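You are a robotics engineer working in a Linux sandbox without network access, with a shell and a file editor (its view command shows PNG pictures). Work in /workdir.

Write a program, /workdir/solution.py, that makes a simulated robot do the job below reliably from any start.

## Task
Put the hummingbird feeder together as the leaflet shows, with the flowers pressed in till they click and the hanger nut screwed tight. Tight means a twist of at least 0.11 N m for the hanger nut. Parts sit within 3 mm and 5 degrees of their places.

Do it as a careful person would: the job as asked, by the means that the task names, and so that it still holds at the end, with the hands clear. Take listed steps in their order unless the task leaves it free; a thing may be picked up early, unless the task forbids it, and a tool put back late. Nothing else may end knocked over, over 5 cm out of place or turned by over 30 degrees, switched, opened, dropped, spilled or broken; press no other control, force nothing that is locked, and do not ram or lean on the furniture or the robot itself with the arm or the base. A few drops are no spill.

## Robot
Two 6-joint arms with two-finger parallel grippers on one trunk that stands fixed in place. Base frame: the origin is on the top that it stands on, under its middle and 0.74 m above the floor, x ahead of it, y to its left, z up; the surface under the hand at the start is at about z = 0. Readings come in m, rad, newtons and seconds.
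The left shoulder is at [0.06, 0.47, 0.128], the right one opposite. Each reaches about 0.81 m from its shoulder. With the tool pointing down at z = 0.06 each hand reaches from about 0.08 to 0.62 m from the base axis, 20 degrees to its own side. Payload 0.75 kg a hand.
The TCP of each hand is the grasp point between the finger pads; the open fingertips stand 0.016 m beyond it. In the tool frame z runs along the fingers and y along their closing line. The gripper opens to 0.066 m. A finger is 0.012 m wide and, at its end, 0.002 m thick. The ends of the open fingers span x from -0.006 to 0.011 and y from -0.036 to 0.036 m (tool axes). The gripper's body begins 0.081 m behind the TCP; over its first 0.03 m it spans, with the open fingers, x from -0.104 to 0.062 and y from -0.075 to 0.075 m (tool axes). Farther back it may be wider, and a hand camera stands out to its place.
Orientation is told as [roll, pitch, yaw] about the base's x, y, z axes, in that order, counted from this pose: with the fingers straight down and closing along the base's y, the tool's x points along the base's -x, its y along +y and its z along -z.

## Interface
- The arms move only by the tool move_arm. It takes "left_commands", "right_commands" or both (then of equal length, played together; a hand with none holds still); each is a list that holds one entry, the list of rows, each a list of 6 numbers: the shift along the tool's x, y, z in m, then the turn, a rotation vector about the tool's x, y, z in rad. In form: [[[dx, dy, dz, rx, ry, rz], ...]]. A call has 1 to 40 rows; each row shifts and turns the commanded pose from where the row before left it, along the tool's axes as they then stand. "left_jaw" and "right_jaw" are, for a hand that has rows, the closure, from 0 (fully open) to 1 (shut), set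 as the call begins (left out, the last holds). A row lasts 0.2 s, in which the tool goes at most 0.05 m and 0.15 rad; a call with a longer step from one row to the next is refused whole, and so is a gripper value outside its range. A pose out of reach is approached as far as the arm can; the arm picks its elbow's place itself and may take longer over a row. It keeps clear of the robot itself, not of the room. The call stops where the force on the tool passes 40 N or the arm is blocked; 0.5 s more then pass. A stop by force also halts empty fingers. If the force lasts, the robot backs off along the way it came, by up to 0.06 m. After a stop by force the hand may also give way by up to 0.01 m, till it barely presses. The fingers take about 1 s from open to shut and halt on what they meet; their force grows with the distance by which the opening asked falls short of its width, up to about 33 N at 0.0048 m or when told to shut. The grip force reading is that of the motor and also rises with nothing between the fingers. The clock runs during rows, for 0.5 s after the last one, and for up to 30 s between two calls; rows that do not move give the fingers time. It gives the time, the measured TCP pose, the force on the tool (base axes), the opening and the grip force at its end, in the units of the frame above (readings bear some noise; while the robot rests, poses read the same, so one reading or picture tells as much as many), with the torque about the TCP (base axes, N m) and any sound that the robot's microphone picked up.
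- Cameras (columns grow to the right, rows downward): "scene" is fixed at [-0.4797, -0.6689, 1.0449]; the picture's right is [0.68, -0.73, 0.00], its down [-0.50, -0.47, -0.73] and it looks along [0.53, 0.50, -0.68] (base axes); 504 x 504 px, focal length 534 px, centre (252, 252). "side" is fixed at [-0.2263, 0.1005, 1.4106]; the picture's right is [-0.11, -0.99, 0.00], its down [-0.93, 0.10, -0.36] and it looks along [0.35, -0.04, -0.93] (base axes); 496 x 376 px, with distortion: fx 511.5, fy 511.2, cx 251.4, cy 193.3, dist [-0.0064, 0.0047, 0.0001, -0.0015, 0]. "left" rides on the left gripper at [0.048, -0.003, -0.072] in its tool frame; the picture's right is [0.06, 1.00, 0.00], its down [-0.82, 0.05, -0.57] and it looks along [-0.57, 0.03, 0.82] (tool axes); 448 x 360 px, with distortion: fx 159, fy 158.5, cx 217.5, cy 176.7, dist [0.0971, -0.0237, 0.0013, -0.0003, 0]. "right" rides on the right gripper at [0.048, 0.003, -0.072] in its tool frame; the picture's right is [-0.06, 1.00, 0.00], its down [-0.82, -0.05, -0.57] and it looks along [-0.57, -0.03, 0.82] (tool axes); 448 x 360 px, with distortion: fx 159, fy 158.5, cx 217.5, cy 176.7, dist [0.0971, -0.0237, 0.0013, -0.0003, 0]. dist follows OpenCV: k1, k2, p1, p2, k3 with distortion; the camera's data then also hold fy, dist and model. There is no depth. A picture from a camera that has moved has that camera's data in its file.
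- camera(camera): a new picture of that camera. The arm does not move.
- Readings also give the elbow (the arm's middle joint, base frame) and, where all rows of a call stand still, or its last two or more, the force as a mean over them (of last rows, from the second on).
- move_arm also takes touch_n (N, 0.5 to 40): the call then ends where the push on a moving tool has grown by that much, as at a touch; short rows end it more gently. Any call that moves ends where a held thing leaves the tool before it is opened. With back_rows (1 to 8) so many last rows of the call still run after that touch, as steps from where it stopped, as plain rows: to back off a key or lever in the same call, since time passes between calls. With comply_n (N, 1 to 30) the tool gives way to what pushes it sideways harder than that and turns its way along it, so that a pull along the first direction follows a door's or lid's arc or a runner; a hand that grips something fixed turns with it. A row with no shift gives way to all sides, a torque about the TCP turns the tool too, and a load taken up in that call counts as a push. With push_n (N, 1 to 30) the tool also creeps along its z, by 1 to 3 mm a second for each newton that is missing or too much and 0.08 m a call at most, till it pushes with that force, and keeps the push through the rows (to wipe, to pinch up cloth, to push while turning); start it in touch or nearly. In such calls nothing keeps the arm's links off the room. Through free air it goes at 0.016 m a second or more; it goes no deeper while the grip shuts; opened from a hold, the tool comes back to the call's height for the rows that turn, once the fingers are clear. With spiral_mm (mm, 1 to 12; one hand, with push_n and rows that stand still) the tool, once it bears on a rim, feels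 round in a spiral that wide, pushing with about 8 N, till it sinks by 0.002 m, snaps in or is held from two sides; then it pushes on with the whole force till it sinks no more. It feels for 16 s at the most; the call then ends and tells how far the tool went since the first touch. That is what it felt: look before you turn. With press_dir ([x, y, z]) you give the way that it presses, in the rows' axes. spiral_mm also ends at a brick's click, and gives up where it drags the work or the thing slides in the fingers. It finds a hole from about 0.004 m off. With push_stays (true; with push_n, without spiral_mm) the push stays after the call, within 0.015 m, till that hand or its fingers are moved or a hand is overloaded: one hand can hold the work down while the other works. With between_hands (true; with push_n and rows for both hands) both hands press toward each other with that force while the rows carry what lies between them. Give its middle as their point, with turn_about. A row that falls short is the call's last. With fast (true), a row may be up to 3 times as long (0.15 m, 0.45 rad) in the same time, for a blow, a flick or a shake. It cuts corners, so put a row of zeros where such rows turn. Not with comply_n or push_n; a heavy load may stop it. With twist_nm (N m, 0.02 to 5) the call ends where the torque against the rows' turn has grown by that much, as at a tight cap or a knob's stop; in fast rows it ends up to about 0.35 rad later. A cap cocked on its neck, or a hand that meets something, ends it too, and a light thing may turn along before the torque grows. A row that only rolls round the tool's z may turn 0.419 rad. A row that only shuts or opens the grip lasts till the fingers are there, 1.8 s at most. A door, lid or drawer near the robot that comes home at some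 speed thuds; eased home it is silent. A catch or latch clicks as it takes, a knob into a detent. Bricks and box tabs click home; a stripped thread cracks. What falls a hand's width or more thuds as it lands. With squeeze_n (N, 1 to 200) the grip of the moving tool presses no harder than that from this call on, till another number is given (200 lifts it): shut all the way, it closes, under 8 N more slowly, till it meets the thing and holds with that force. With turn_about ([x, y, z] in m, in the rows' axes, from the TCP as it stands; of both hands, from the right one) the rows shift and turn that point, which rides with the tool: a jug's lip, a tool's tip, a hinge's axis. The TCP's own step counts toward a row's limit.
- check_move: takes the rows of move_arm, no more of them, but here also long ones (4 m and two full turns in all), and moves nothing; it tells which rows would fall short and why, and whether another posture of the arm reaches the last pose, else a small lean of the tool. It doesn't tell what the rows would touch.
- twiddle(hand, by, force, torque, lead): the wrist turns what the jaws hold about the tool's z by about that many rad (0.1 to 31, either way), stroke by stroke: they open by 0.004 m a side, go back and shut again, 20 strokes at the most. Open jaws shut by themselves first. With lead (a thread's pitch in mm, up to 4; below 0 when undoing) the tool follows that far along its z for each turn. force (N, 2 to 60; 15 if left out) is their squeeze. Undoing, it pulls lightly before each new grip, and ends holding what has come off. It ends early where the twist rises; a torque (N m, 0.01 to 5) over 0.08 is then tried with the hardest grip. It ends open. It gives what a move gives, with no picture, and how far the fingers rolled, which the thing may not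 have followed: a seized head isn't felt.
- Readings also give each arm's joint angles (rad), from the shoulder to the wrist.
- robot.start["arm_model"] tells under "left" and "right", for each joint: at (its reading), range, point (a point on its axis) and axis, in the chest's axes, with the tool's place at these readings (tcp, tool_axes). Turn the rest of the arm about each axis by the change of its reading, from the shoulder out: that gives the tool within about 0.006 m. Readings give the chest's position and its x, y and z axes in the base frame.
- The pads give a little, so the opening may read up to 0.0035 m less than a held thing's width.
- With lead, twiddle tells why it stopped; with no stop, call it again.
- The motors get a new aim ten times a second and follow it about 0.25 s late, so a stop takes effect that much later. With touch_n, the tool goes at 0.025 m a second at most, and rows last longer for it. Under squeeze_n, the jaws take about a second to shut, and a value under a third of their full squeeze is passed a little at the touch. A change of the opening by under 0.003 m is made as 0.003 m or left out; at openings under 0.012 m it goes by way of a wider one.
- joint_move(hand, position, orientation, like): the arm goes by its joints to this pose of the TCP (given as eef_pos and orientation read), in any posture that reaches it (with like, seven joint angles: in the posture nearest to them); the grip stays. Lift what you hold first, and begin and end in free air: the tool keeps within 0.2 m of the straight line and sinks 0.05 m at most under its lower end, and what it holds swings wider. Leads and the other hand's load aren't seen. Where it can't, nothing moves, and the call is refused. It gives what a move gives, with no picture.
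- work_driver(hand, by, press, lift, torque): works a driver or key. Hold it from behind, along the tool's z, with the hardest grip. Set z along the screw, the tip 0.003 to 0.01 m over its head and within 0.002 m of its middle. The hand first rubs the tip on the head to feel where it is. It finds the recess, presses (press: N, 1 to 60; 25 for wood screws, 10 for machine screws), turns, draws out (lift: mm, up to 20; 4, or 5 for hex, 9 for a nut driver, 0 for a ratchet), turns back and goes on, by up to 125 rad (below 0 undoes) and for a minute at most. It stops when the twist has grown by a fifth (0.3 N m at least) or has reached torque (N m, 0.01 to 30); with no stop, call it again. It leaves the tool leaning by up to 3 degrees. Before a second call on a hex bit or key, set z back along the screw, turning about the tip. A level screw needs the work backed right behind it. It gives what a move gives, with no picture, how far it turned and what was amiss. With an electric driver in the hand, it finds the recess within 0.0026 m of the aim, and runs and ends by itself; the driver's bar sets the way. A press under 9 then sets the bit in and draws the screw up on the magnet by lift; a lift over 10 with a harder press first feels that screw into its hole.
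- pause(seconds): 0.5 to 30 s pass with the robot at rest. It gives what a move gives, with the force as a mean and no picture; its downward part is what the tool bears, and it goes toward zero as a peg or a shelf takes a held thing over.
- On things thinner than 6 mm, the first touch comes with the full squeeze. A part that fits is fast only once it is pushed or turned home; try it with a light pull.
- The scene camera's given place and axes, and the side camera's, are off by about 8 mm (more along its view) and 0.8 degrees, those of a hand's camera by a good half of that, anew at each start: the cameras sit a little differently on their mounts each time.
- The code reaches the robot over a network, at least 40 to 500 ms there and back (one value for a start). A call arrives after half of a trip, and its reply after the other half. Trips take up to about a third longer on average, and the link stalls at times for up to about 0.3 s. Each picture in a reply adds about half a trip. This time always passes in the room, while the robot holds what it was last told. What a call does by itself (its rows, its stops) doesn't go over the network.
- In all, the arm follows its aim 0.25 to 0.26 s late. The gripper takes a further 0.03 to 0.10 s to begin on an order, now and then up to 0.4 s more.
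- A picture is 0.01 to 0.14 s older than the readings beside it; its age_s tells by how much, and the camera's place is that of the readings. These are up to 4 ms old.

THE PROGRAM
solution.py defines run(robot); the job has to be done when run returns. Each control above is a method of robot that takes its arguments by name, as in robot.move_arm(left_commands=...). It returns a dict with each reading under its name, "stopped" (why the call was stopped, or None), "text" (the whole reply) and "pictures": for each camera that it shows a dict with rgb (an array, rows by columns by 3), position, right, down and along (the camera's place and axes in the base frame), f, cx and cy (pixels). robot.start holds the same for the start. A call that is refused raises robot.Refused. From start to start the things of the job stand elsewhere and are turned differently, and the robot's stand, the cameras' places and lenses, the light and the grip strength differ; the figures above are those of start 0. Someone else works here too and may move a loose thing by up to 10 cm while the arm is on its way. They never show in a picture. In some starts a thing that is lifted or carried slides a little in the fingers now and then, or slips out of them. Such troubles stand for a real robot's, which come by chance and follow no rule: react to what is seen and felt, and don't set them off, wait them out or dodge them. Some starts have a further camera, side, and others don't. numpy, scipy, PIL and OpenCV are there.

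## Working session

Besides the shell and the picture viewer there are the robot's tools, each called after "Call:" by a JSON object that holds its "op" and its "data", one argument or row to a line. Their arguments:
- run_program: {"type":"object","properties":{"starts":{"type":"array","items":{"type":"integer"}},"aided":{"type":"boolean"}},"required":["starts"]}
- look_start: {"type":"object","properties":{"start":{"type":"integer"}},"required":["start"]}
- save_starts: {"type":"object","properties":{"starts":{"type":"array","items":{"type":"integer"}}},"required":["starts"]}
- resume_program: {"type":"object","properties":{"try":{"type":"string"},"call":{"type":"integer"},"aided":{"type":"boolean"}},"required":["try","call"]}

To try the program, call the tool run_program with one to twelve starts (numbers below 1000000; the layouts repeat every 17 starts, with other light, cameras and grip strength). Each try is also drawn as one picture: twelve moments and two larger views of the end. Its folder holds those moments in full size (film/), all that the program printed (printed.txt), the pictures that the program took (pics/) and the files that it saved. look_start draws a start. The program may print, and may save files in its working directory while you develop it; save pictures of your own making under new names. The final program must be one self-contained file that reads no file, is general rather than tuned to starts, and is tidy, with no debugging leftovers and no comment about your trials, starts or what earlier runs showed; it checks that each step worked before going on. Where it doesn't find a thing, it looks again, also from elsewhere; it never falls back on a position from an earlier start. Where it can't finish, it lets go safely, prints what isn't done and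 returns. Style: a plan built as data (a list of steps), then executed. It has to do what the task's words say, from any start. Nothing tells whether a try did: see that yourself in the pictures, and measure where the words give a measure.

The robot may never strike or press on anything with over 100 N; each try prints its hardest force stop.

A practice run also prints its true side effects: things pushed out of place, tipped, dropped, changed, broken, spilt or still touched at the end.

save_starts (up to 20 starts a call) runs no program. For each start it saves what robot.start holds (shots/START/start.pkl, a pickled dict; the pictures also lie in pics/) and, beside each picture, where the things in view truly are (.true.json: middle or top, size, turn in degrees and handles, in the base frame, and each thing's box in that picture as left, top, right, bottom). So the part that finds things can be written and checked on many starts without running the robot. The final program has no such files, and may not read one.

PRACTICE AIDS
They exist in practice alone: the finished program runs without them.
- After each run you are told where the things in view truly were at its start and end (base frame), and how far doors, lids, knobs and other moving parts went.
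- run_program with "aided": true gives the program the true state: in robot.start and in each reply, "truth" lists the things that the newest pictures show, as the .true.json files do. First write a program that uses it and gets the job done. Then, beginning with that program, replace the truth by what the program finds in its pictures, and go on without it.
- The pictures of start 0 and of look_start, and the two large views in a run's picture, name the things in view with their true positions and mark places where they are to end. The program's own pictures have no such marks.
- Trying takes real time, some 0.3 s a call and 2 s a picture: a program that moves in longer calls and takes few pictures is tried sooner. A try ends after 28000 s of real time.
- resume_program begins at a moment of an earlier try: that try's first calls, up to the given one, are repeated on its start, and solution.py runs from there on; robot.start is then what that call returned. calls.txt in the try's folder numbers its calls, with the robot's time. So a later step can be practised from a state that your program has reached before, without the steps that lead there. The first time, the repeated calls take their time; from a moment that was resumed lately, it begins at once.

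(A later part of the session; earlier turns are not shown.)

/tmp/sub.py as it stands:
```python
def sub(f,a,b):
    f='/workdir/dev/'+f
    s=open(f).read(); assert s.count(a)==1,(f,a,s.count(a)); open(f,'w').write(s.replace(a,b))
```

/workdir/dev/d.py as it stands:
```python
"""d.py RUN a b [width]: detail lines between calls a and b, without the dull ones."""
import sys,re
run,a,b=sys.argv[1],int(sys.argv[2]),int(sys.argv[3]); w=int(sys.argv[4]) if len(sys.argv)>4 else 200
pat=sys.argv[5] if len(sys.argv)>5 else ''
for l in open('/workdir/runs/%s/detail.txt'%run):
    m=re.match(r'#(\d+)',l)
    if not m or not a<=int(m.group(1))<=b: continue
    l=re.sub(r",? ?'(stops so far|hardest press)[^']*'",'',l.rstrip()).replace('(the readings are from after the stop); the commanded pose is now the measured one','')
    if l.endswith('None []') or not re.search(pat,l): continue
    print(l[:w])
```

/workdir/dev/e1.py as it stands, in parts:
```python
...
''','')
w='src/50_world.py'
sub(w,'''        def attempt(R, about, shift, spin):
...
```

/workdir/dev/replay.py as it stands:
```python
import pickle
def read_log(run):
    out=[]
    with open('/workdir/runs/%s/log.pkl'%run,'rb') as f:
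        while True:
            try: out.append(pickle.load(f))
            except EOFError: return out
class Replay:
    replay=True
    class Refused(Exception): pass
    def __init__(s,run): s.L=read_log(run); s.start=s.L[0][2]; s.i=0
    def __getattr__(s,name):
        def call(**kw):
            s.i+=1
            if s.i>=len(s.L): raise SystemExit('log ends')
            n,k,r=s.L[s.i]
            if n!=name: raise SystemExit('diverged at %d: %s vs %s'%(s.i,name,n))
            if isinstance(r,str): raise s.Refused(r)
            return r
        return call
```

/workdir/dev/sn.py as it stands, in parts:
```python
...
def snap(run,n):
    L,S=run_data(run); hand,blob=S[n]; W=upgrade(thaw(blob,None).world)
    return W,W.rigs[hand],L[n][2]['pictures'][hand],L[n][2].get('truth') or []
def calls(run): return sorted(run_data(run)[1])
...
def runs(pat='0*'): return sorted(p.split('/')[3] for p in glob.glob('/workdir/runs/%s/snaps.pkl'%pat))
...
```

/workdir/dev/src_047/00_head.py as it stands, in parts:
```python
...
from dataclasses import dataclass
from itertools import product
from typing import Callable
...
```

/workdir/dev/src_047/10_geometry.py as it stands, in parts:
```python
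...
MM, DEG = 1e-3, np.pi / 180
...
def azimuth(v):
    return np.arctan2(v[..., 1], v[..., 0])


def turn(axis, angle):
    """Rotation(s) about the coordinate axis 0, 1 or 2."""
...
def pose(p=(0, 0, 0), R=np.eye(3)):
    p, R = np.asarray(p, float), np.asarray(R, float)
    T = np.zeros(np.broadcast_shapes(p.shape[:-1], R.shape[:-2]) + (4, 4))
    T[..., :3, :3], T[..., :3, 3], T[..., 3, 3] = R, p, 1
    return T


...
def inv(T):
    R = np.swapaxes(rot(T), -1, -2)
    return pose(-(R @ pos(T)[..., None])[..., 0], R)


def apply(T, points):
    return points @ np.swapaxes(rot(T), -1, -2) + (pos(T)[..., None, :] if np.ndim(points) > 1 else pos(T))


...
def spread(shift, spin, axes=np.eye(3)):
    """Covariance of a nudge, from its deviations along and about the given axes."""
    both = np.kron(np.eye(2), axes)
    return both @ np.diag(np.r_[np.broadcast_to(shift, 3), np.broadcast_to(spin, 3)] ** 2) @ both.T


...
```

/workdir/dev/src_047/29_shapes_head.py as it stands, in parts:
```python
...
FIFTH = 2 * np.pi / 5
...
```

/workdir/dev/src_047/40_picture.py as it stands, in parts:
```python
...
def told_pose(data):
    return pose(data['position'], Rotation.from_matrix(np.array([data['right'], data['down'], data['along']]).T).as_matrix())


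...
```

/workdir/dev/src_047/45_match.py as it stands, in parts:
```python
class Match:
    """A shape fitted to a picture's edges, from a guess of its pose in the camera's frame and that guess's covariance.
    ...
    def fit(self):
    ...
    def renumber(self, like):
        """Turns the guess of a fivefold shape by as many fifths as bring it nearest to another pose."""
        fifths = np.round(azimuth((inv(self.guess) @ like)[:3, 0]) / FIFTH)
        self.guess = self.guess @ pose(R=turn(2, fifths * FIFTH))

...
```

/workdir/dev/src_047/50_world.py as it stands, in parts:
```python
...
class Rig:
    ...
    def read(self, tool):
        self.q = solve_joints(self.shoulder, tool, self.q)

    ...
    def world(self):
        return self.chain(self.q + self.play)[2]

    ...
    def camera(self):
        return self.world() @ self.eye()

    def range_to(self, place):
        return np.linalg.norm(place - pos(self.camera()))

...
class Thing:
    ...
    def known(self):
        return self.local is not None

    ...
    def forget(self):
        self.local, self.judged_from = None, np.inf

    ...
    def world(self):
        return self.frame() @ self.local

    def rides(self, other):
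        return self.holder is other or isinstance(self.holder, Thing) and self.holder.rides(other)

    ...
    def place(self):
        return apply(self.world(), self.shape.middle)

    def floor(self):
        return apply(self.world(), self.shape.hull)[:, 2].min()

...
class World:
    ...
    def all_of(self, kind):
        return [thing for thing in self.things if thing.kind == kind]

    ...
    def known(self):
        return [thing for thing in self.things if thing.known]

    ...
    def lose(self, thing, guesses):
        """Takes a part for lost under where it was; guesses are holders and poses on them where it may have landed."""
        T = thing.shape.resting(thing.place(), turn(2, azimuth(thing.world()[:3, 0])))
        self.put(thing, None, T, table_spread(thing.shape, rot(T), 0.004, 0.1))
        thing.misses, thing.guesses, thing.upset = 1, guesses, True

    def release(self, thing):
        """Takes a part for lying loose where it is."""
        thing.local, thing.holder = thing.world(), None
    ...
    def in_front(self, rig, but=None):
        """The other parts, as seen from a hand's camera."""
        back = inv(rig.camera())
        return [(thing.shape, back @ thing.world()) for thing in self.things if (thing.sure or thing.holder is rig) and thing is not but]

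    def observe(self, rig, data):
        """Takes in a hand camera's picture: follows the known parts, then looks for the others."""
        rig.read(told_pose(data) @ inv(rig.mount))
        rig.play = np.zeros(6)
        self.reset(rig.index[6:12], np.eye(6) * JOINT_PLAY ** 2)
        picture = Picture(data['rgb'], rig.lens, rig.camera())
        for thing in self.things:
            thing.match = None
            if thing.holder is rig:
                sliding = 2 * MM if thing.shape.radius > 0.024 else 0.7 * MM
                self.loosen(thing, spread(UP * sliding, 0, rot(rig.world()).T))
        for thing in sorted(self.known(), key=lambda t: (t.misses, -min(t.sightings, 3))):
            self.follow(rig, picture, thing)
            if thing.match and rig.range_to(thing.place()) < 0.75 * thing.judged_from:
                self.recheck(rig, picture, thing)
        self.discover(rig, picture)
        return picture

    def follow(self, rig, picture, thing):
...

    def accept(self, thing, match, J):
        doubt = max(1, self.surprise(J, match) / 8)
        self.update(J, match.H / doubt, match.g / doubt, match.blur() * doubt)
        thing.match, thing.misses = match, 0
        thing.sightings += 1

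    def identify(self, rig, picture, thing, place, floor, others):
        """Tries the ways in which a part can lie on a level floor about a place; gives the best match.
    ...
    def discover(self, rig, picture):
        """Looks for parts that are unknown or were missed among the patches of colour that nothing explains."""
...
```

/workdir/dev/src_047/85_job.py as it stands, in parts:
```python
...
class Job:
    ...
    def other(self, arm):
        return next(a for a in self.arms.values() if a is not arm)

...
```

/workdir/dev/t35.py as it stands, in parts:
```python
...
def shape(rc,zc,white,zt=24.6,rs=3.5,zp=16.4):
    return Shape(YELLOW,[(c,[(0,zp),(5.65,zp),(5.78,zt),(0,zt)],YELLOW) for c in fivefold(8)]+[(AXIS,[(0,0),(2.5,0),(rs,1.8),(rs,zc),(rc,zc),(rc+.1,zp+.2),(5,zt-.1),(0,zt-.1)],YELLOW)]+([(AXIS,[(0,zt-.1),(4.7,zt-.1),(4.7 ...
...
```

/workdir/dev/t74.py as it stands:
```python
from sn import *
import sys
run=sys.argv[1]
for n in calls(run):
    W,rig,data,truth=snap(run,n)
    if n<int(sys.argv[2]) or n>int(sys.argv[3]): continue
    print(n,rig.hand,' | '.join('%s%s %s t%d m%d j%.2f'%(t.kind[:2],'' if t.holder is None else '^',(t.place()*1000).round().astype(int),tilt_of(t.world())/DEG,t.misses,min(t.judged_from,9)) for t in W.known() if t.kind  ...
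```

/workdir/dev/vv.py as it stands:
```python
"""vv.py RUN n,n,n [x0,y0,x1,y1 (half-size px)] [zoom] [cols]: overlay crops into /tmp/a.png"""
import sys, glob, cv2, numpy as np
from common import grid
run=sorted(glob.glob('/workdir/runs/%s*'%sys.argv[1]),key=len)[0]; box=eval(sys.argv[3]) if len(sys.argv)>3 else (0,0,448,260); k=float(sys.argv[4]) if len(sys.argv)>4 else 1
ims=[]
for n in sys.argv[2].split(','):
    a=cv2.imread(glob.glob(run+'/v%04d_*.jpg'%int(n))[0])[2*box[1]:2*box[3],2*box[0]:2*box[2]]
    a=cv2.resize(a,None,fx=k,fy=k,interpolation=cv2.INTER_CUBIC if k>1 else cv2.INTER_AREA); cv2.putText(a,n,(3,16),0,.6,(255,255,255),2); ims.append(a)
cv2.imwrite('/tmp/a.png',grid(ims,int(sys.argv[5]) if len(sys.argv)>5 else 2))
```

View /workdir/runs/047_start117/film.png

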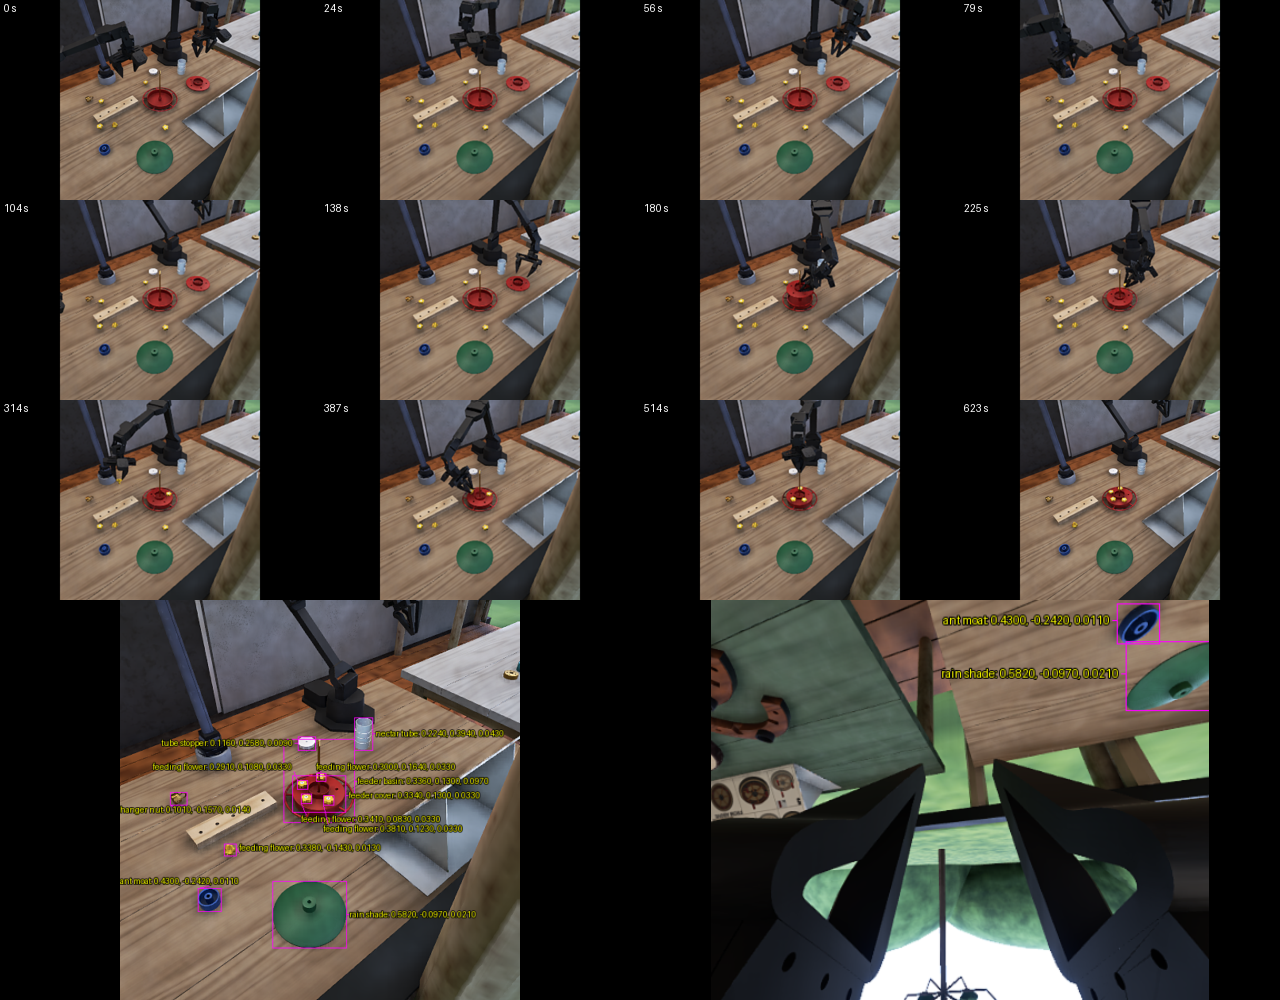

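```bash
cd /workdir/dev; sleep 60; cat /tmp/m117.txt; python3 t74.py 047_start117 0 400 nut,flower | awk 'NR<24 || NR%4==0' | cut -c1-330
```

```text
047_start117 48
9 left nu [ 329 -125   14] t90 m0 j0.32 | fl [184 157  12] t0 m0 j0.32 | fl [ 304 -200   12] t0 m0 j0.35
12 left nu [ 336 -129   14] t90 m0 j0.32 | fl [186 150  12] t0 m0 j0.32 | fl [ 312 -205   12] t0 m0 j0.35 | fl [ 165 -124   12] t0 m0 j0.42
15 left nu [ 336 -130   13] t91 m0 j0.32 | fl [184 149  12] t0 m0 j0.32 | fl [ 312 -206   12] t0 m0 j0.35 | fl [ 164 -124   12] t0 m0 j0.42
18 left nu [ 337 -130   13] t91 m0 j0.32 | fl [184 149  12] t0 m0 j0.32 | fl [ 312 -206   12] t0 m0 j0.35 | fl [ 164 -123   12] t0 m0 j0.42
21 left nu [ 338 -130   13] t91 m0 j0.32 | fl [185 148  12] t0 m0 j0.32 | fl [ 314 -206   12] t0 m0 j0.35 | fl [ 166 -123   12] t0 m0 j0.42
24 left nu [ 338 -130   13] t91 m0 j0.32 | fl [185 148  12] t0 m0 j0.32 | fl [ 314 -206   12] t0 m0 j0.35 | fl [ 166 -124   12] t0 m0 j0.42
27 left nu [ 337 -130   13] t91 m0 j0.32 | fl [184 148  12] t0 m0 j0.32 | fl [ 312 -206   12] t0 m0 j0.35 | fl [ 164 -123   12] t0 m0 j0.42
30 left nu [ 336 -130   13] t91 m0 j0.32 | fl [184 148  12] t0 m0 j0.32 | fl [ 311 -206   12] t0 m0 j0.35 | fl [ 164 -123   12] t0 m0 j0.42
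34 right nu [ 337 -130   13] t91 m0 j0.32 | fl [184 148  12] t0 m0 j0.32 | fl [ 312 -205   12] t0 m0 j0.35 | fl [ 165 -123   12] t0 m0 j0.42
37 right nu [ 340 -133   14] t87 m0 j0.32 | fl [185 149  12] t0 m0 j0.32 | fl [ 315 -205   12] t0 m0 j0.35 | fl [ 167 -122   12] t0 m0 j0.42
40 right nu [ 343 -133   14] t87 m0 j0.32 | fl [187 149  12] t0 m0 j0.32 | fl [ 318 -205   12] t0 m0 j0.35 | fl [ 169 -122   12] t0 m0 j0.42
43 right nu [ 343 -133   14] t87 m0 j0.32 | fl [187 149  12] t0 m0 j0.32 | fl [ 318 -204   12] t0 m0 j0.35 | fl [ 169 -121   12] t0 m0 j0.42
46 right nu [ 342 -133   14] t87 m0 j0.32 | fl [187 149  12] t0 m0 j0.32 | fl [ 317 -204   12] t0 m0 j0.35 | fl [ 169 -121   12] t0 m0 j0.42
49 right nu [ 342 -133   14] t87 m0 j0.32 | fl [187 149  12] t0 m0 j0.32 | fl [ 317 -204   12] t0 m0 j0.35 | fl [ 169 -121   12] t0 m0 j0.42
52 right nu [ 342 -133   14] t87 m1 j0.32 | fl [187 149  12] t0 m0 j0.32 | fl [ 317 -204   12] t0 m0 j0.35 | fl [ 169 -121   12] t0 m0 j0.42 | fl [ 338 -141   12] t176 m0 j0.37
55 right nu [ 342 -133   13] t90 m0 j0.32 | fl [187 149  12] t0 m0 j0.32 | fl [ 317 -203   12] t0 m0 j0.35 | fl [ 169 -121   12] t0 m0 j0.42 | fl [ 339 -141   12] t176 m0 j0.37
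59 left nu [ 343 -133    8] t92 m0 j0.32 | fl [187 149  12] t0 m0 j0.32 | fl [ 317 -203   12] t0 m0 j0.35 | fl [ 169 -120   12] t0 m0 j0.42 | fl [ 340 -142   14] t176 m0 j0.37
65 left nu [ 343 -133    8] t92 m0 j0.32 | fl [187 149  12] t0 m0 j0.32 | fl [ 317 -203   12] t0 m0 j0.35 | fl [ 169 -120   12] t0 m0 j0.42 | fl [ 340 -142   14] t176 m0 j0.37
68 left nu [ 343 -133    8] t92 m0 j0.32 | fl [187 149  12] t0 m0 j0.32 | fl [ 317 -203   12] t0 m0 j0.35 | fl [ 169 -120   12] t0 m0 j0.42 | fl [ 340 -142   14] t176 m0 j0.37
72 left nu [ 343 -133    8] t92 m0 j0.32 | fl [187 149  12] t0 m0 j0.32 | fl [ 317 -203   12] t0 m0 j0.35 | fl [ 169 -120   12] t0 m0 j0.42 | fl [ 340 -142   14] t176 m0 j0.37
103 left nu [ 344 -132    8] t92 m0 j0.32 | fl [187 149  12] t0 m0 j0.32 | fl [ 317 -203   12] t0 m0 j0.35 | fl [ 170 -120   12] t0 m0 j0.42 | fl [ 340 -142   14] t176 m0 j0.37
109 left nu [ 344 -132    8] t92 m0 j0.32 | fl [187 149  12] t0 m0 j0.32 | fl [ 317 -203   12] t0 m0 j0.35 | fl [ 170 -120   12] t0 m0 j0.42 | fl [ 340 -142   14] t176 m0 j0.37
115 left nu [ 344 -133    8] t92 m0 j0.32 | fl^ [187 148  57] t0 m0 j0.15 | fl [ 317 -203   12] t0 m0 j0.35 | fl [ 170 -120   12] t0 m0 j0.42 | fl [ 340 -142   14] t176 m0 j0.37
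119 left nu [ 344 -133    8] t92 m0 j0.32 | fl^ [336 176  69] t0 m0 j0.15 | fl [ 317 -203   12] t0 m0 j0.35 | fl [ 170 -120   12] t0 m0 j0.42 | fl [ 340 -142   14] t176 m0 j0.37
147 left nu [ 343 -133    8] t92 m0 j0.32 | fl [ 317 -203   12] t0 m0 j0.22 | fl [ 169 -120   12] t0 m0 j0.26 | fl [ 340 -143   14] t176 m0 j0.20
182 left nu [ 344 -133    7] t91 m0 j0.32 | fl [ 317 -203   12] t0 m0 j0.22 | fl^ [299 105  50] t0 m0 j0.14 | fl [ 340 -143   13] t176 m0 j0.20 | fl [512  23  12] t0 m0 j0.31
242 right nu [ 344 -133    7] t91 m0 j0.32 | fl [ 317 -203   12] t0 m0 j0.22 | fl [ 340 -143   13] t176 m0 j0.20 | fl [512  23  12] t0 m0 j0.31
288 right nu [ 344 -133    7] t91 m0 j0.32 | fl [ 317 -203   12] t0 m0 j0.22 | fl [ 340 -143   14] t176 m0 j0.20
312 right nu [ 344 -132    7] t91 m0 j0.32 | fl [ 318 -202   12] t0 m0 j0.22 | fl [ 341 -142   14] t176 m0 j0.20
348 right nu [ 344 -132    7] t91 m1 j0.32 | fl [ 341 -142   13] t177 m0 j0.20
```

```bash
cd /workdir/dev; python3 d.py 047_start122 215 300 260 | head -90; sed -n 1,156p src/45_match.py
```

```text
#221   PECK flower aim [ 0.  0. 12.] got [-0.4 -0.3  3.5] True F [-3.1, -2.4, 0.7]
#226   t=346.0 move_arm None ['heard: snap']
#226   press 7 True [ 370.1 -102.    20.4] F [-1.9, 0.4, 9.1]
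#227   press 0 True [ 369.8 -101.9   20.4] F [-1.3, -1.0, -0.9]
#231 look right w37.4 ba0.82 co0.75 mo0.67 fl0.96 fl0.97 fl0.91 MISS
#231 LEFT flower@cover p[-38.9  28.2   0.9] tilt 0.2 az -53 spin -23.3 sup 0.96/1.00 TRUE [364, -104, 33] foot 0.02 tilt 0
#231 STEP press in flower 3 of 5 True t 351.1 real 60 cpu 4
#235 look right w27.3 ba0.67 co0.89 sh0.95 st0.70 tu0.74 fl0.93 fl0.94 fl0.80 MISS
#235 APPROACH basin@table p[398.9 -64.5  -0.1] tilt 0.1 az 59 spin 33.2 sup 0.67/0.62 TRUE [394, -67, 97] foot 0.0 tilt 0 right pitch -18 final Shift(by=array([0., 0., 0.]), spin=1.2566370614359172) q [ 0.96  0.39  1.03 -0.2   1.5   0.61]
#243   t=373.0 move_arm stopped in row 7 (right hand): the held thing left the tool; the commanded pose is now the measured one ['stopped in row 7 (right hand): the held thing left the tool; the commanded pose is now the measured one']
#246 look right w0.0 ba0.80 co0.78 st0.81 MISS fl basin@right p[ 75.1   8.8 214.4] tilt 0.3 az 3 spin 24.1 sup 0.80/0.20 TRUE [393, -67, 97] foot 0.0 tilt 0
#246 SETBACK the basin slipped out of the fingers ['plant', 'bring', 'g', 'move_feeder', 'check_hold']
#252 look right w17.1 ba0.73 co0.60 st0.76 fl0.88 fl0.89 MISS fl
#255 look right w48.1 nu0.77 fl0.95 MISS fl
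#255 APPROACH flower@table p[ 328.3 -524.    -0. ] tilt 0.6 az -144 spin -0.9 sup 0.95/1.00 TRUE [321, -524, 13] foot 0.0 tilt 0 right pitch 42 final True q [ 0.2   0.33  1.89 -0.43  1.58 -0.45]
#266 look right w25.5 fl0.97 MISS fl flower@right p[-12.3  -0.7  27.6] tilt 1.8 az -162 spin 20.2 sup 0.97/0.80 TRUE [320, -524, 57] foot 0.044 tilt 1
#270 look right w25.5 ba0.78 co0.90 fl0.89 fl0.79 fl1.00 MISS fl flower@right p[-12.2  -0.4  27.7] tilt 0.6 az 53 spin 20.8 sup 0.89/0.52 TRUE [321, -70, 64] foot 0.051 tilt 3
#273 look right w25.5 ba0.89 co0.92 fl0.73 fl0.85 fl0.98 MISS fl flower@right p[-12.4  -0.3  27.8] tilt 0.6 az 17 spin 21.1 sup 0.73/0.73 TRUE [349, -51, 59] foot 0.045 tilt 3
#278   PECK flower aim [ 0.  0. 12.] got [ 2.7  0.2 26.2] False F [-2.2, -2.2, 13.5]
#282   PECK flower aim [-0.5  0.  26.2] got [-1.1 -1.2 26.2] False F [-2.5, -3.4, 6.6]
#287   PECK flower aim [ 0.   0.5 26.2] got [ 0.5  0.9 26.1] False F [-2.1, -3.9, 6.1]
#290 look right w25.5 ba0.88 co0.92 fl0.74 fl0.87 fl0.99 MISS fl flower@right p[-12.5  -0.2  27.9] tilt 0.4 az 55 spin 21.1 sup 0.74/0.75 TRUE [349, -50, 63] foot 0.05 tilt 3
#294   PECK flower aim [ 0.   1.  26.1] got [ 0.8  0.  26.1] False F [-1.3, -6.9, 4.7]
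class Match:
    """A shape fitted to a picture's edges, from a guess of its pose in the camera's frame and that guess's covariance.

    `x` is the nudge of the guess that fits best; `H` and `g` are the picture's evidence on it in information form.
    `support` is the share of the outline that was found, `view` the share that could be seen at all.
    """

    def __init__(self, picture, shape, guess, prior, others=()):
        self.picture, self.shape, self.guess, self.prior, self.others = picture, shape, guess, prior, others
        self.x, self.H, self.g = np.zeros(6), np.zeros((6, 6)), np.zeros(6)
        self.support = self.spin_support = self.view = self.count = self.swelling = 0
        self.pixel = np.linalg.norm(apply(guess, shape.middle)) / picture.lens.focal[0]

    @property
    def pose(self):
        return nudged(self.guess, self.x)

    def lay_out(self):
        """Picks the edge points that the camera should see; false if they are too few."""
        T, lens = self.pose, self.picture.lens
        X, side, kind, hue, spun = self.shape.edges(pos(inv(T)), lens.focal[0])
        telling = kind <= HOLE
        if telling.sum() < 6:
            return False
        C = apply(T, X)
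        keep = self.picture.free(lens.project(C))
        depth = np.linalg.norm(C, axis=1)
        beside = unit(C + side @ rot(T).T * (1.5 * depth / lens.focal[0])[:, None])
        for other, at in self.others:
            near = keep & (np.linalg.norm(np.cross(beside, apply(at, other.middle)), axis=1) < other.size)
            if near.any():
                hit = other.cast(pos(inv(at)), beside[near] @ rot(at))
                keep[near] = hit > depth[near] - 3 * MM - 3 * self.pixel
                alike = np.isfinite(hit) & ((other.colour == self.shape.colour) | (self.shape.colour == CLEAR))
                kind[near] = np.where(alike & (kind[near] == OUTLINE), STEP, kind[near])
        self.view = keep[telling].mean()
        self.points, self.side, self.kind, self.hue, self.spun = (v[keep] for v in (X, side, kind, hue, spun))
        self.count = (self.kind <= HOLE).sum()
        return self.count >= 8

    def linearise(self):
        T, lens = self.pose, self.picture.lens
        C, side = apply(T, self.points), self.side @ rot(T).T
        slopes = lens.slopes(C)
        normal = unit((slopes @ np.cross(side, C)[..., None])[:, ::-1, 0] * [1, -1])
        pull = (normal[:, None] @ slopes)[:, 0]
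        sign = np.sign((pull * side).sum(1))[:, None]
        self.uv, self.normal = lens.project(C), normal * sign
        self.J = np.c_[pull, np.cross(C - pos(T), pull)] * sign

    def slide(self):
        """Finds the shape's colour by sliding its outline about; gives what is left of the covariance."""
        centre = apply(self.pose, self.shape.middle)
        slope = self.picture.lens.slopes(centre)
        J = np.c_[slope, np.cross(centre - pos(self.pose), slope)]
        S = J @ self.prior @ J.T + np.eye(2)
        reach = min(3.2 * np.sqrt(np.linalg.eigvalsh(S)[1]), 70)
        pick = np.nonzero((self.kind == OUTLINE) & (self.hue == self.shape.colour) & (self.hue != MIRROR))[0]
        if reach < 5 or len(pick) < 8:
            return self.prior
        pick = pick[::len(pick) // 70 + 1]
        step = max(reach / 24, 1)
        shifts = np.dstack(np.meshgrid(*[np.arange(-reach, reach, step)] * 2)).reshape(-1, 2)
        unlikely = (shifts @ np.linalg.inv(S) * shifts).sum(1)
        shifts, unlikely = shifts[unlikely < 11], unlikely[unlikely < 11]
        colour = cv2.GaussianBlur(self.picture.maps[self.shape.colour], (0, 0), 0.5 * step + 0.3)
        at, across = self.uv[pick] + shifts[:, None], self.normal[pick] * (1 + 0.5 * step)
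        score = ((sample(colour, at - across) - sample(colour, at + across)) * self.picture.free(at)).mean(1)
        gain = self.prior @ J.T @ np.linalg.inv(S)
        self.x = gain @ shifts[np.argmax(score - 0.008 * unlikely)]
        return self.prior - gain @ J @ self.prior

    def measure(self, reach):
        self.linearise()
        self.offset, self.clear = self.picture.find_edges(self.uv, self.normal, self.kind, self.hue, reach)
        astray = np.abs(self.offset - np.clip(self.swelling, 0, 0.6) * (self.kind == OUTLINE))
        found = (self.clear > 0.25) & (astray < np.clip(0.7 * MM / self.pixel, 0.9, 1.5))
        self.support = found[self.kind <= HOLE].mean()
        self.spin_support = found[self.spun].sum() / max(self.spun.sum(), 8)

    def solve(self, reach):
        """One robust step; two further unknowns take up the blur's swelling of outlines and holes."""
        A = np.c_[self.J, self.kind == OUTLINE, self.kind == HOLE]
        target, rest = self.offset + self.J @ self.x, self.offset
        trust = self.clear * np.where(self.kind <= HOLE, 1, 0.5) * min(1, 60 / len(A)) / 0.4 ** 2
        for scale in (reach, 0.4 * reach, 0.25 * reach):
            weight = trust / (1 + (rest / scale) ** 2)
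            H, g = A.T @ (A * weight[:, None]) + np.diag([0] * 6 + [16, 8]), A.T @ (weight * target)
            share = H[:6, 6:] @ np.linalg.inv(H[6:, 6:])
            self.H, self.g = H[:6, :6] - share @ H[6:, :6], g[:6] - share @ g[6:]
            self.x = self.prior @ np.linalg.solve(self.H @ self.prior + np.eye(6), self.g)
            swellings = np.linalg.solve(H[6:, 6:], g[6:] - H[6:, :6] @ self.x)
            self.swelling, rest = swellings[0], target - A @ np.r_[self.x, swellings]

    def fit(self):
        if not self.lay_out():
            return self
        self.linearise()
        left = self.slide()
        reach = int(np.clip(2.5 * np.sqrt((self.J @ left * self.J).sum(1).mean()) + 1, 2, 9))
        for k, now in enumerate([r for r in (9, 6, 4, 3) if r <= reach + 1] + [2, 2]):
            if k % 2 == 0 and self.x.any() and not self.lay_out():
                self.support = 0
                return self
            self.measure(now)
            self.solve(now)
        self.measure(2)
        return self

    def spin(self):
        """The turn about its own axis at which a fivefold shape's features lie best."""
        def score(angle):
            trial = Match(self.picture, self.shape, self.pose @ pose(R=turn(2, angle)), self.prior, self.others)
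            if not trial.lay_out():
                return 0
            trial.measure(4)
            return (trial.clear * np.exp(-(trial.offset / 2.5) ** 2))[trial.spun].sum() / max(trial.spun.sum(), 8)

        return max(np.arange(-FIFTH / 2, FIFTH / 2, FIFTH / (16 if self.shape.radius > 0.03 else 6)), key=score)

    def renumber(self, like):
        """Turns the guess of a fivefold shape by as many fifths as bring it nearest to another pose."""
        fifths = np.round(azimuth((inv(self.guess) @ like)[:3, 0]) / FIFTH)
        self.guess = self.guess @ pose(R=turn(2, fifths * FIFTH))

    def filled(self):
        """How well the fitted shape and its colour cover each other, from 0 to 1; a thin loop counts more than by its size."""
        T, lens, shape, looped = self.pose, self.picture.lens, self.shape, len(self.shape.loose) > 0
        centre = apply(T, shape.middle / (1 + looped))
        steps = np.linspace(-1, 1, 22 + 16 * looped) * min(shape.size * (1 + 0.3 * looped), 1.3 * shape.radius if shape.five else 1)
        rays = unit(centre + np.dstack(np.meshgrid(steps, steps)).reshape(-1, 2) @ facing(centre)[:, :2].T)
        rays = rays[self.picture.free(lens.project(rays))]
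        if not len(rays):
            return 0
        colour = sample(self.picture.maps[shape.colour], lens.project(rays))
        body = np.isfinite(shape.cast(pos(inv(T)), rays @ rot(T)))
        loop, fit = np.zeros(len(rays), bool), 1.0
        if looped:
            beside = np.ones(lens.size[::-1], np.uint8)
            blank(beside, lens, apply(T, shape.hull[shape.hull[:, 2] <= shape.middle[2]]))
            beside = sample(beside, lens.project(rays)) > 0
            loop = np.linalg.norm(np.cross(rays, apply(T, UP * shape.loose[:, 1].mean())), axis=1) < shape.loose[:, 0].max() + self.pixel
            fit -= 0.2 * ramp((0.07 - colour[beside & loop]).sum(), 0, 4) + 0.2 * ramp(colour[beside & ~loop].sum(), 2, 12)
        colour = colour > 0.25
        return fit * min(1.0, 1.25 * (colour & body).sum() / max(body.sum() + 1.5 * (colour & ~body & ~loop).sum(), 1))

    def judged(self):
        return self.support * self.filled() if self.view > 0.45 else 0

    def blur(self):
        """Covariance of what the shape's model leaves open, however sharp the picture."""
        centre = apply(self.pose, self.shape.middle)
        across = 0.1 * MM + 0.1 * self.pixel
        return spread([across, across, across + 0.003 * np.linalg.norm(centre)], 2 * across / self.shape.radius, facing(centre))
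```

```bash
cd /workdir/dev; cat src/00_head.py; python3 - <<'E'
from sub import sub
sub('src/50_world.py','''        self.discover(rig, picture)
        return picture
''','''        self.renumber(rig, picture)
        self.discover(rig, picture)
        self.weed()
        return picture
''')
sub('src/50_world.py','''    def accept(self, thing, match, J):
''','''    def renumber(self, rig, picture):
        """When a flower on the cover is missed, turns the feeder by as many fifths as bring its flowers to where they are seen."""
        basin, at, back = self['basin'], self['basin'].local, inv(rig.camera())
        flowers = [flower for flower in self.all_of('flower') if flower.holder is self['cover']]
        if all(flower.sure for flower in flowers) or not (basin.match or self['cover'].match):
            return

        def proof(fifths):
            basin.local = at @ pose(R=turn(2, fifths * FIFTH))
            matches = [Match(picture, flower.shape, back @ flower.world(), spread(1.5 * MM, 0.03), self.in_front(rig, flower)).fit()
                       for flower in flowers]
            return sum((match.support - 0.45) * match.view for match in matches) - 0.3 * (fifths > 0)

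        basin.local = at @ pose(R=turn(2, max(range(5), key=proof) * FIFTH))

    def weed(self):
        """Of two loose parts that seem to lie in the same place, forgets the one that was seen less well."""
        loose = sorted((t for t in self.known() if t.holder is None and not t.big), key=lambda t: (t.misses, t.judged_from))
        for first, second in combinations(loose, 2):
            if first.known and second.known and math.dist(first.place(), second.place()) < 0.7 * (first.shape.radius + second.shape.radius):
                second.forget()

    def accept(self, thing, match, J):
'''.replace('math.dist(first.place(), second.place())','first.overlaps(second)').replace(' < 0.7 * (first.shape.radius + second.shape.radius)',''))
sub('src/50_world.py','''    def floor(self):
''','''    def overlaps(self, other):
        return np.linalg.norm(self.place() - other.place()) < 0.7 * (self.shape.radius + other.shape.radius)

    def floor(self):
''')
sub('src/50_world.py','''        thing.misses, thing.guesses, thing.upset = 1, guesses, True
''','''        thing.misses, thing.guesses, thing.upset = 1, guesses, True
        for flower in self.all_of('flower'):
            flower.misses += flower.rides(thing)
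''')
sub('src/00_head.py','import product','import combinations, product')
E
cat > t75.py <<'E'
from sn import *
import sys
run=sys.argv[1]
for n in calls(run):
    if n<int(sys.argv[2]) or n>int(sys.argv[3]): continue
    W,rig,data,truth=snap(run,n)
    for r in W.rigs.values(): r.shunned=[]
    a=azimuth(W['basin'].world()[:3,0])
    W.observe(rig,data)
    tr=[np.array(t['middle']) for t in truth if 'flower' in t['name']] if truth and 'middle' in truth[0] else []
    print(n,'turned %.0f'%(((azimuth(W['basin'].world()[:3,0])-a)/DEG+180)%360-180),' '.join('%s m%d %s'%((f.place()*1000).round().astype(int),f.misses, '%.0f'%(1000*min(np.linalg.norm(f.place()-p) for p in tr)) if tr else '') for f in W.all_of('flower') if f.holder is W['cover']))
E
python3 t75.py 047_start122 225 420
```

```text
"""Assembles a hummingbird feeder with two arms and their hand cameras.

Models of the parts are fitted to the hand cameras' pictures. One Kalman filter holds the parts' poses together with
the arms' errors, so every look also calibrates the arms. Grasps and paths are searched for against that model.
"""

from dataclasses import dataclass
from itertools import product
from typing import Callable

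import cv2
import numpy as np
from scipy.sparse.csgraph import dijkstra
from scipy.spatial.distance import cdist
from scipy.spatial.transform import Rotation

231 turned 0 [ 369 -102   32] m0  [354 -47  32] m0  [ 425 -104   32] m0 
235 turned 0 [ 369 -102   32] m0  [354 -47  32] m0  [ 425 -104   32] m0 
246 turned -73 [ 369 -105   34] m0  [354 -50  35] m0  [ 425 -108   34] m1 
252 turned -72 [ 368 -105   32] m0  [354 -50  32] m0  [ 425 -108   32] m2 
255 turned -0 [ 425 -108   32] m0  [ 367 -105   32] m0  [445 -56  32] m2 
266 turned -0 [ 425 -108   32] m0  [ 367 -105   32] m0  [445 -56  32] m2 
270 turned -72 [ 368 -104   32] m0  [354 -49  32] m0  [ 424 -108   32] m3 
273 turned -72 [ 368 -104   32] m0  [354 -49  33] m0  [ 424 -108   32] m4 
290 turned -72 [ 368 -104   32] m0  [354 -49  32] m0  [ 424 -107   32] m5 
311 turned -72 [ 368 -104   32] m0  [354 -49  32] m0  [ 424 -107   32] m6 
333 turned -72 [ 368 -104   32] m0  [354 -49  32] m0  [ 424 -107   32] m7 
354 turned -72 [ 368 -104   32] m0  [354 -49  32] m0  [ 425 -107   32] m8 
357 turned -72 [ 368 -104   32] m0  [354 -49  32] m0  [ 425 -107   32] m9 
361 turned -0 [ 425 -107   32] m0  [ 368 -103   32] m0  [445 -54  32] m9 
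368 turned 0 [ 425 -107   32] m0  [ 369 -103   32] m0  [446 -54  32] m9 
371 turned -0 [ 425 -107   32] m0  [ 369 -103   32] m0  [446 -54  32] m9 
377 turned -0 [ 425 -107   32] m0  [ 369 -103   32] m0  [446 -54  32] m9 
381 turned -72 [ 369 -104   33] m0  [355 -49  33] m0  [ 425 -107   32] m10 
384 turned -72 [ 369 -104   33] m0  [355 -49  33] m0  [ 425 -106   32] m11 
400 turned -72 [ 369 -103   33] m0  [355 -48  33] m0  [ 425 -106   32] m12 
420 turned 0 [ 425 -106   32] m0  [ 369 -102   32] m0  [446 -53  32] m13 
```

```bash
cd /workdir/dev; cat > t76.py <<'E'
from sn import *
import sys,copy
tot=bad=wrong=fixed=0
for run in runs(sys.argv[1]):
    cs=calls(run)
    for n in cs[::3]:
        W,rig,data,truth=snap(run,n)
        fl=[f for f in W.all_of('flower') if f.holder is W['cover']]
        if not 0<len(fl)<5 or not all(f.sure for f in fl): continue
        for r in W.rigs.values(): r.shunned=[]
        pic=W.observe(rig,data)
        at=W['basin'].local.copy()
        if not (W['basin'].match or W['cover'].match): continue
        fl[0].misses=1
        W.renumber(rig,pic); tot+=1
        if not np.allclose(at,W['basin'].local): bad+=1; print('FALSE',run,n,len(fl))
        k=np.random.randint(1,5)
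        W['basin'].local=w=at@pose(R=turn(2,k*FIFTH)); W.renumber(rig,pic)
        if np.allclose(at,W['basin'].local,atol=1e-6): fixed+=1
        elif not np.allclose(w,W['basin'].local,atol=1e-6): wrong+=1
    print(run,tot,'false',bad,'fixed',fixed,'other',wrong,flush=True)
E
timeout 570 python3 t76.py '045*' | tail -30
```

```text
045_start101 5 false 0 fixed 5 other 0
045_start102 12 false 0 fixed 12 other 0
045_start103 20 false 0 fixed 19 other 0
045_start104 25 false 0 fixed 24 other 0
045_start105 32 false 0 fixed 31 other 0
045_start106 37 false 0 fixed 34 other 1
045_start107 46 false 0 fixed 40 other 1
045_start108 49 false 0 fixed 43 other 1
045_start109 55 false 0 fixed 47 other 2
045_start110 62 false 0 fixed 53 other 2
045_start111 67 false 0 fixed 58 other 2
045_start96 73 false 0 fixed 64 other 2
```

```bash
cd /workdir/dev; cat > t77.py <<'E'
from sn import *
import sys,copy
out=[]
for run in runs(sys.argv[1]):
    cs=calls(run)
    for n in cs:
        W,rig,data,truth=snap(run,n)
        rig.read(told_pose(data) @ inv(rig.mount))
        c=[t for t in W.known() if t.kind in('flower','nut') and t.holder is None and rig.range_to(t.place())<0.2 and apply(inv(rig.camera()),t.place())[2]>0.7*rig.range_to(t.place())]
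        if not c: continue
        for r in W.rigs.values(): r.shunned=[]
        pic=W.observe(rig,data)
        for t in c:
            if not t.known or not t.match: continue
            o=W['nut'] if t.kind=='flower' else W['flower']
            others=W.in_front(rig,t)
            a=W.identify(rig,pic,t,t.place(),t.floor(),others); b=W.identify(rig,pic,o,t.place(),t.floor(),others)
            print(run,n,t.kind,'range %.2f own %.2f other %.2f'%(rig.range_to(t.place()),a.merit,b.merit),'<<<' if b.merit>a.merit-0.1 else '',flush=True)
E
timeout 570 python3 t77.py '04[57]*' > /tmp/o.txt; wc -l /tmp/o.txt; grep '<<<' /tmp/o.txt; awk '{print $3,int($9*10)/10}' /tmp/o.txt | sort | uniq -c
```

```text
210 /tmp/o.txt
045_start105 267 nut range 0.17 own 0.50 other 0.44 <<<
045_start107 150 flower range 0.17 own 0.37 other 0.71 <<<
045_start109 238 flower range 0.14 own 0.69 other 0.75 <<<
045_start109 250 flower range 0.14 own 0.63 other 0.60 <<<
047_start122 929 flower range 0.11 own 0.48 other 0.45 <<<
047_start122 988 flower range 0.11 own 0.19 other 0.41 <<<
047_start122 1008 flower range 0.11 own 0.24 other 0.37 <<<
      1 flower 0
      1 flower 0.1
      2 flower 0.2
     13 flower 0.3
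     52 flower 0.4
     58 flower 0.5
      6 flower 0.6
      5 flower 0.7
      8 nut 0.2
     29 nut 0.3
     30 nut 0.4
      5 nut 0.5
```

```bash
cd /workdir/dev; cat t68.py | head -30; python3 d.py 045_start107 140 160 250; python3 vv.py 045_start107 150 2>&1 | tail -2
```

```text
"""t68.py RUN kind n,n,.. [aug] [index]: identify (or follow) a part at its true place and draw the match."""
import sys
from sn import *
from t63 import aug
RUN,kind=sys.argv[1:3]; ims=[]; how=sys.argv[4] if len(sys.argv)>4 else 'g1'
for n in sys.argv[3].split(','):
    n,i=(list(map(int,n.split(':')))+[None])[:2]
    W,rig,d,tr=snap(RUN,n); rig.read(told_pose(d)@inv(rig.mount)); rig.play=np.zeros(6); W.reset(rig.index[6:12],np.eye(6)*JOINT_PLAY**2)
    rgb=aug(d['rgb'],how); pic=Picture(rgb,rig.lens,rig.camera()); t=W[kind] if i is None else W.things[i]
    if t.known:
        guess,J=W.relative(rig,t); p=t.place()
        m=Match(pic,SHINY_NUT if kind=='nut' and t.holder is not None else t.shape,guess,J@W.P@J.T+J[:,t.index]@t.slack()@J[:,t.index].T,W.in_front(rig,t)).fit()
    else:
        p=np.array([o['centre'] for o in tr if NAME.get(o['name'])==kind][0]); m=W.identify(rig,pic,t,p,0.,W.in_front(rig,t))
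    uv=rig.lens.project(apply(inv(rig.camera()),p[None]))[0]
    k=int(os.environ.get('Z',3)); up=lambda a: cv2.resize(np.uint8(np.clip(a,0,255)),None,fx=k,fy=k,interpolation=cv2.INTER_CUBIC)
    im=up(rgb); mp=up(np.dstack([pic.maps[t.shape.colour]*255]*3))
    if hasattr(m,'uv'):
        ok=(m.clear>.25)&(np.abs(m.offset)<np.clip(.7*MM/m.pixel,.9,1.5))
        for q,o,c,kk in zip(m.uv,ok,m.clear,m.kind):
            if kk<=HOLE:
                for a in (im,mp): cv2.circle(a,tuple(np.int32((q+.5)*k)),1,(0,200,0) if o else (255,0,255) if c>.25 else (255,0,0),-1)
    ims.append(np.vstack([crop(up(rgb),uv,125,k,str(n)),crop(im,uv,125,k),crop(mp,uv,125,k,'sup %.2f fill %.2f'%(m.support,m.filled()))]))
sheet(ims,len(ims))
#140 look left w37.4 ba0.87 co0.87 fl0.98 MISS
#140 LEFT flower@cover p[47.9 -0.   0.9] tilt 0.0 az 67 spin -13.3 sup 0.98/1.00 TRUE [357, 75, 33] foot 0.02 tilt 0
#140 STEP press in flower 1 of 5 True t 224.0 real 63 cpu 7
#144 look left w47.4 ba0.71 fl0.76 fl1.00 MISS
#144 APPROACH flower@table p[ 189.1 -124.9    0. ] tilt 0.3 az 54 spin 18.5 sup 1.00/1.00 TRUE [193, -126, 13] foot 0.0 tilt 0 left pitch 24 final True q [-1.27  0.63  1.23 -0.26  0.91 -2.52]
#150 look left w25.3 ba0.74 fl0.76 fl0.85 fl0.90 MISS  flower@left p[-4.6  1.2 31.4] tilt 0.1 az 95 spin 26.6 sup 0.85/0.86 TRUE [192, -124, 51] foot 0.038 tilt 1
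#154 look left w25.3 ba0.75 co0.94 sh1.00 fl0.84 fl0.90 MISS  flower@left p[-4.1  1.3 30.9] tilt 0.6 az -122 spin 26.0 sup 0.90/0.77 TRUE [287, 43, 120] foot 0.107 tilt 2
#157 look left w25.3 ba0.94 co0.91 fl0.89 fl0.95 MISS  flower@left p[-4.1  1.3 31. ] tilt 0.5 az 63 spin 25.9 sup 0.95/0.63 TRUE [287, 11, 60] foot 0.047 tilt 2
```

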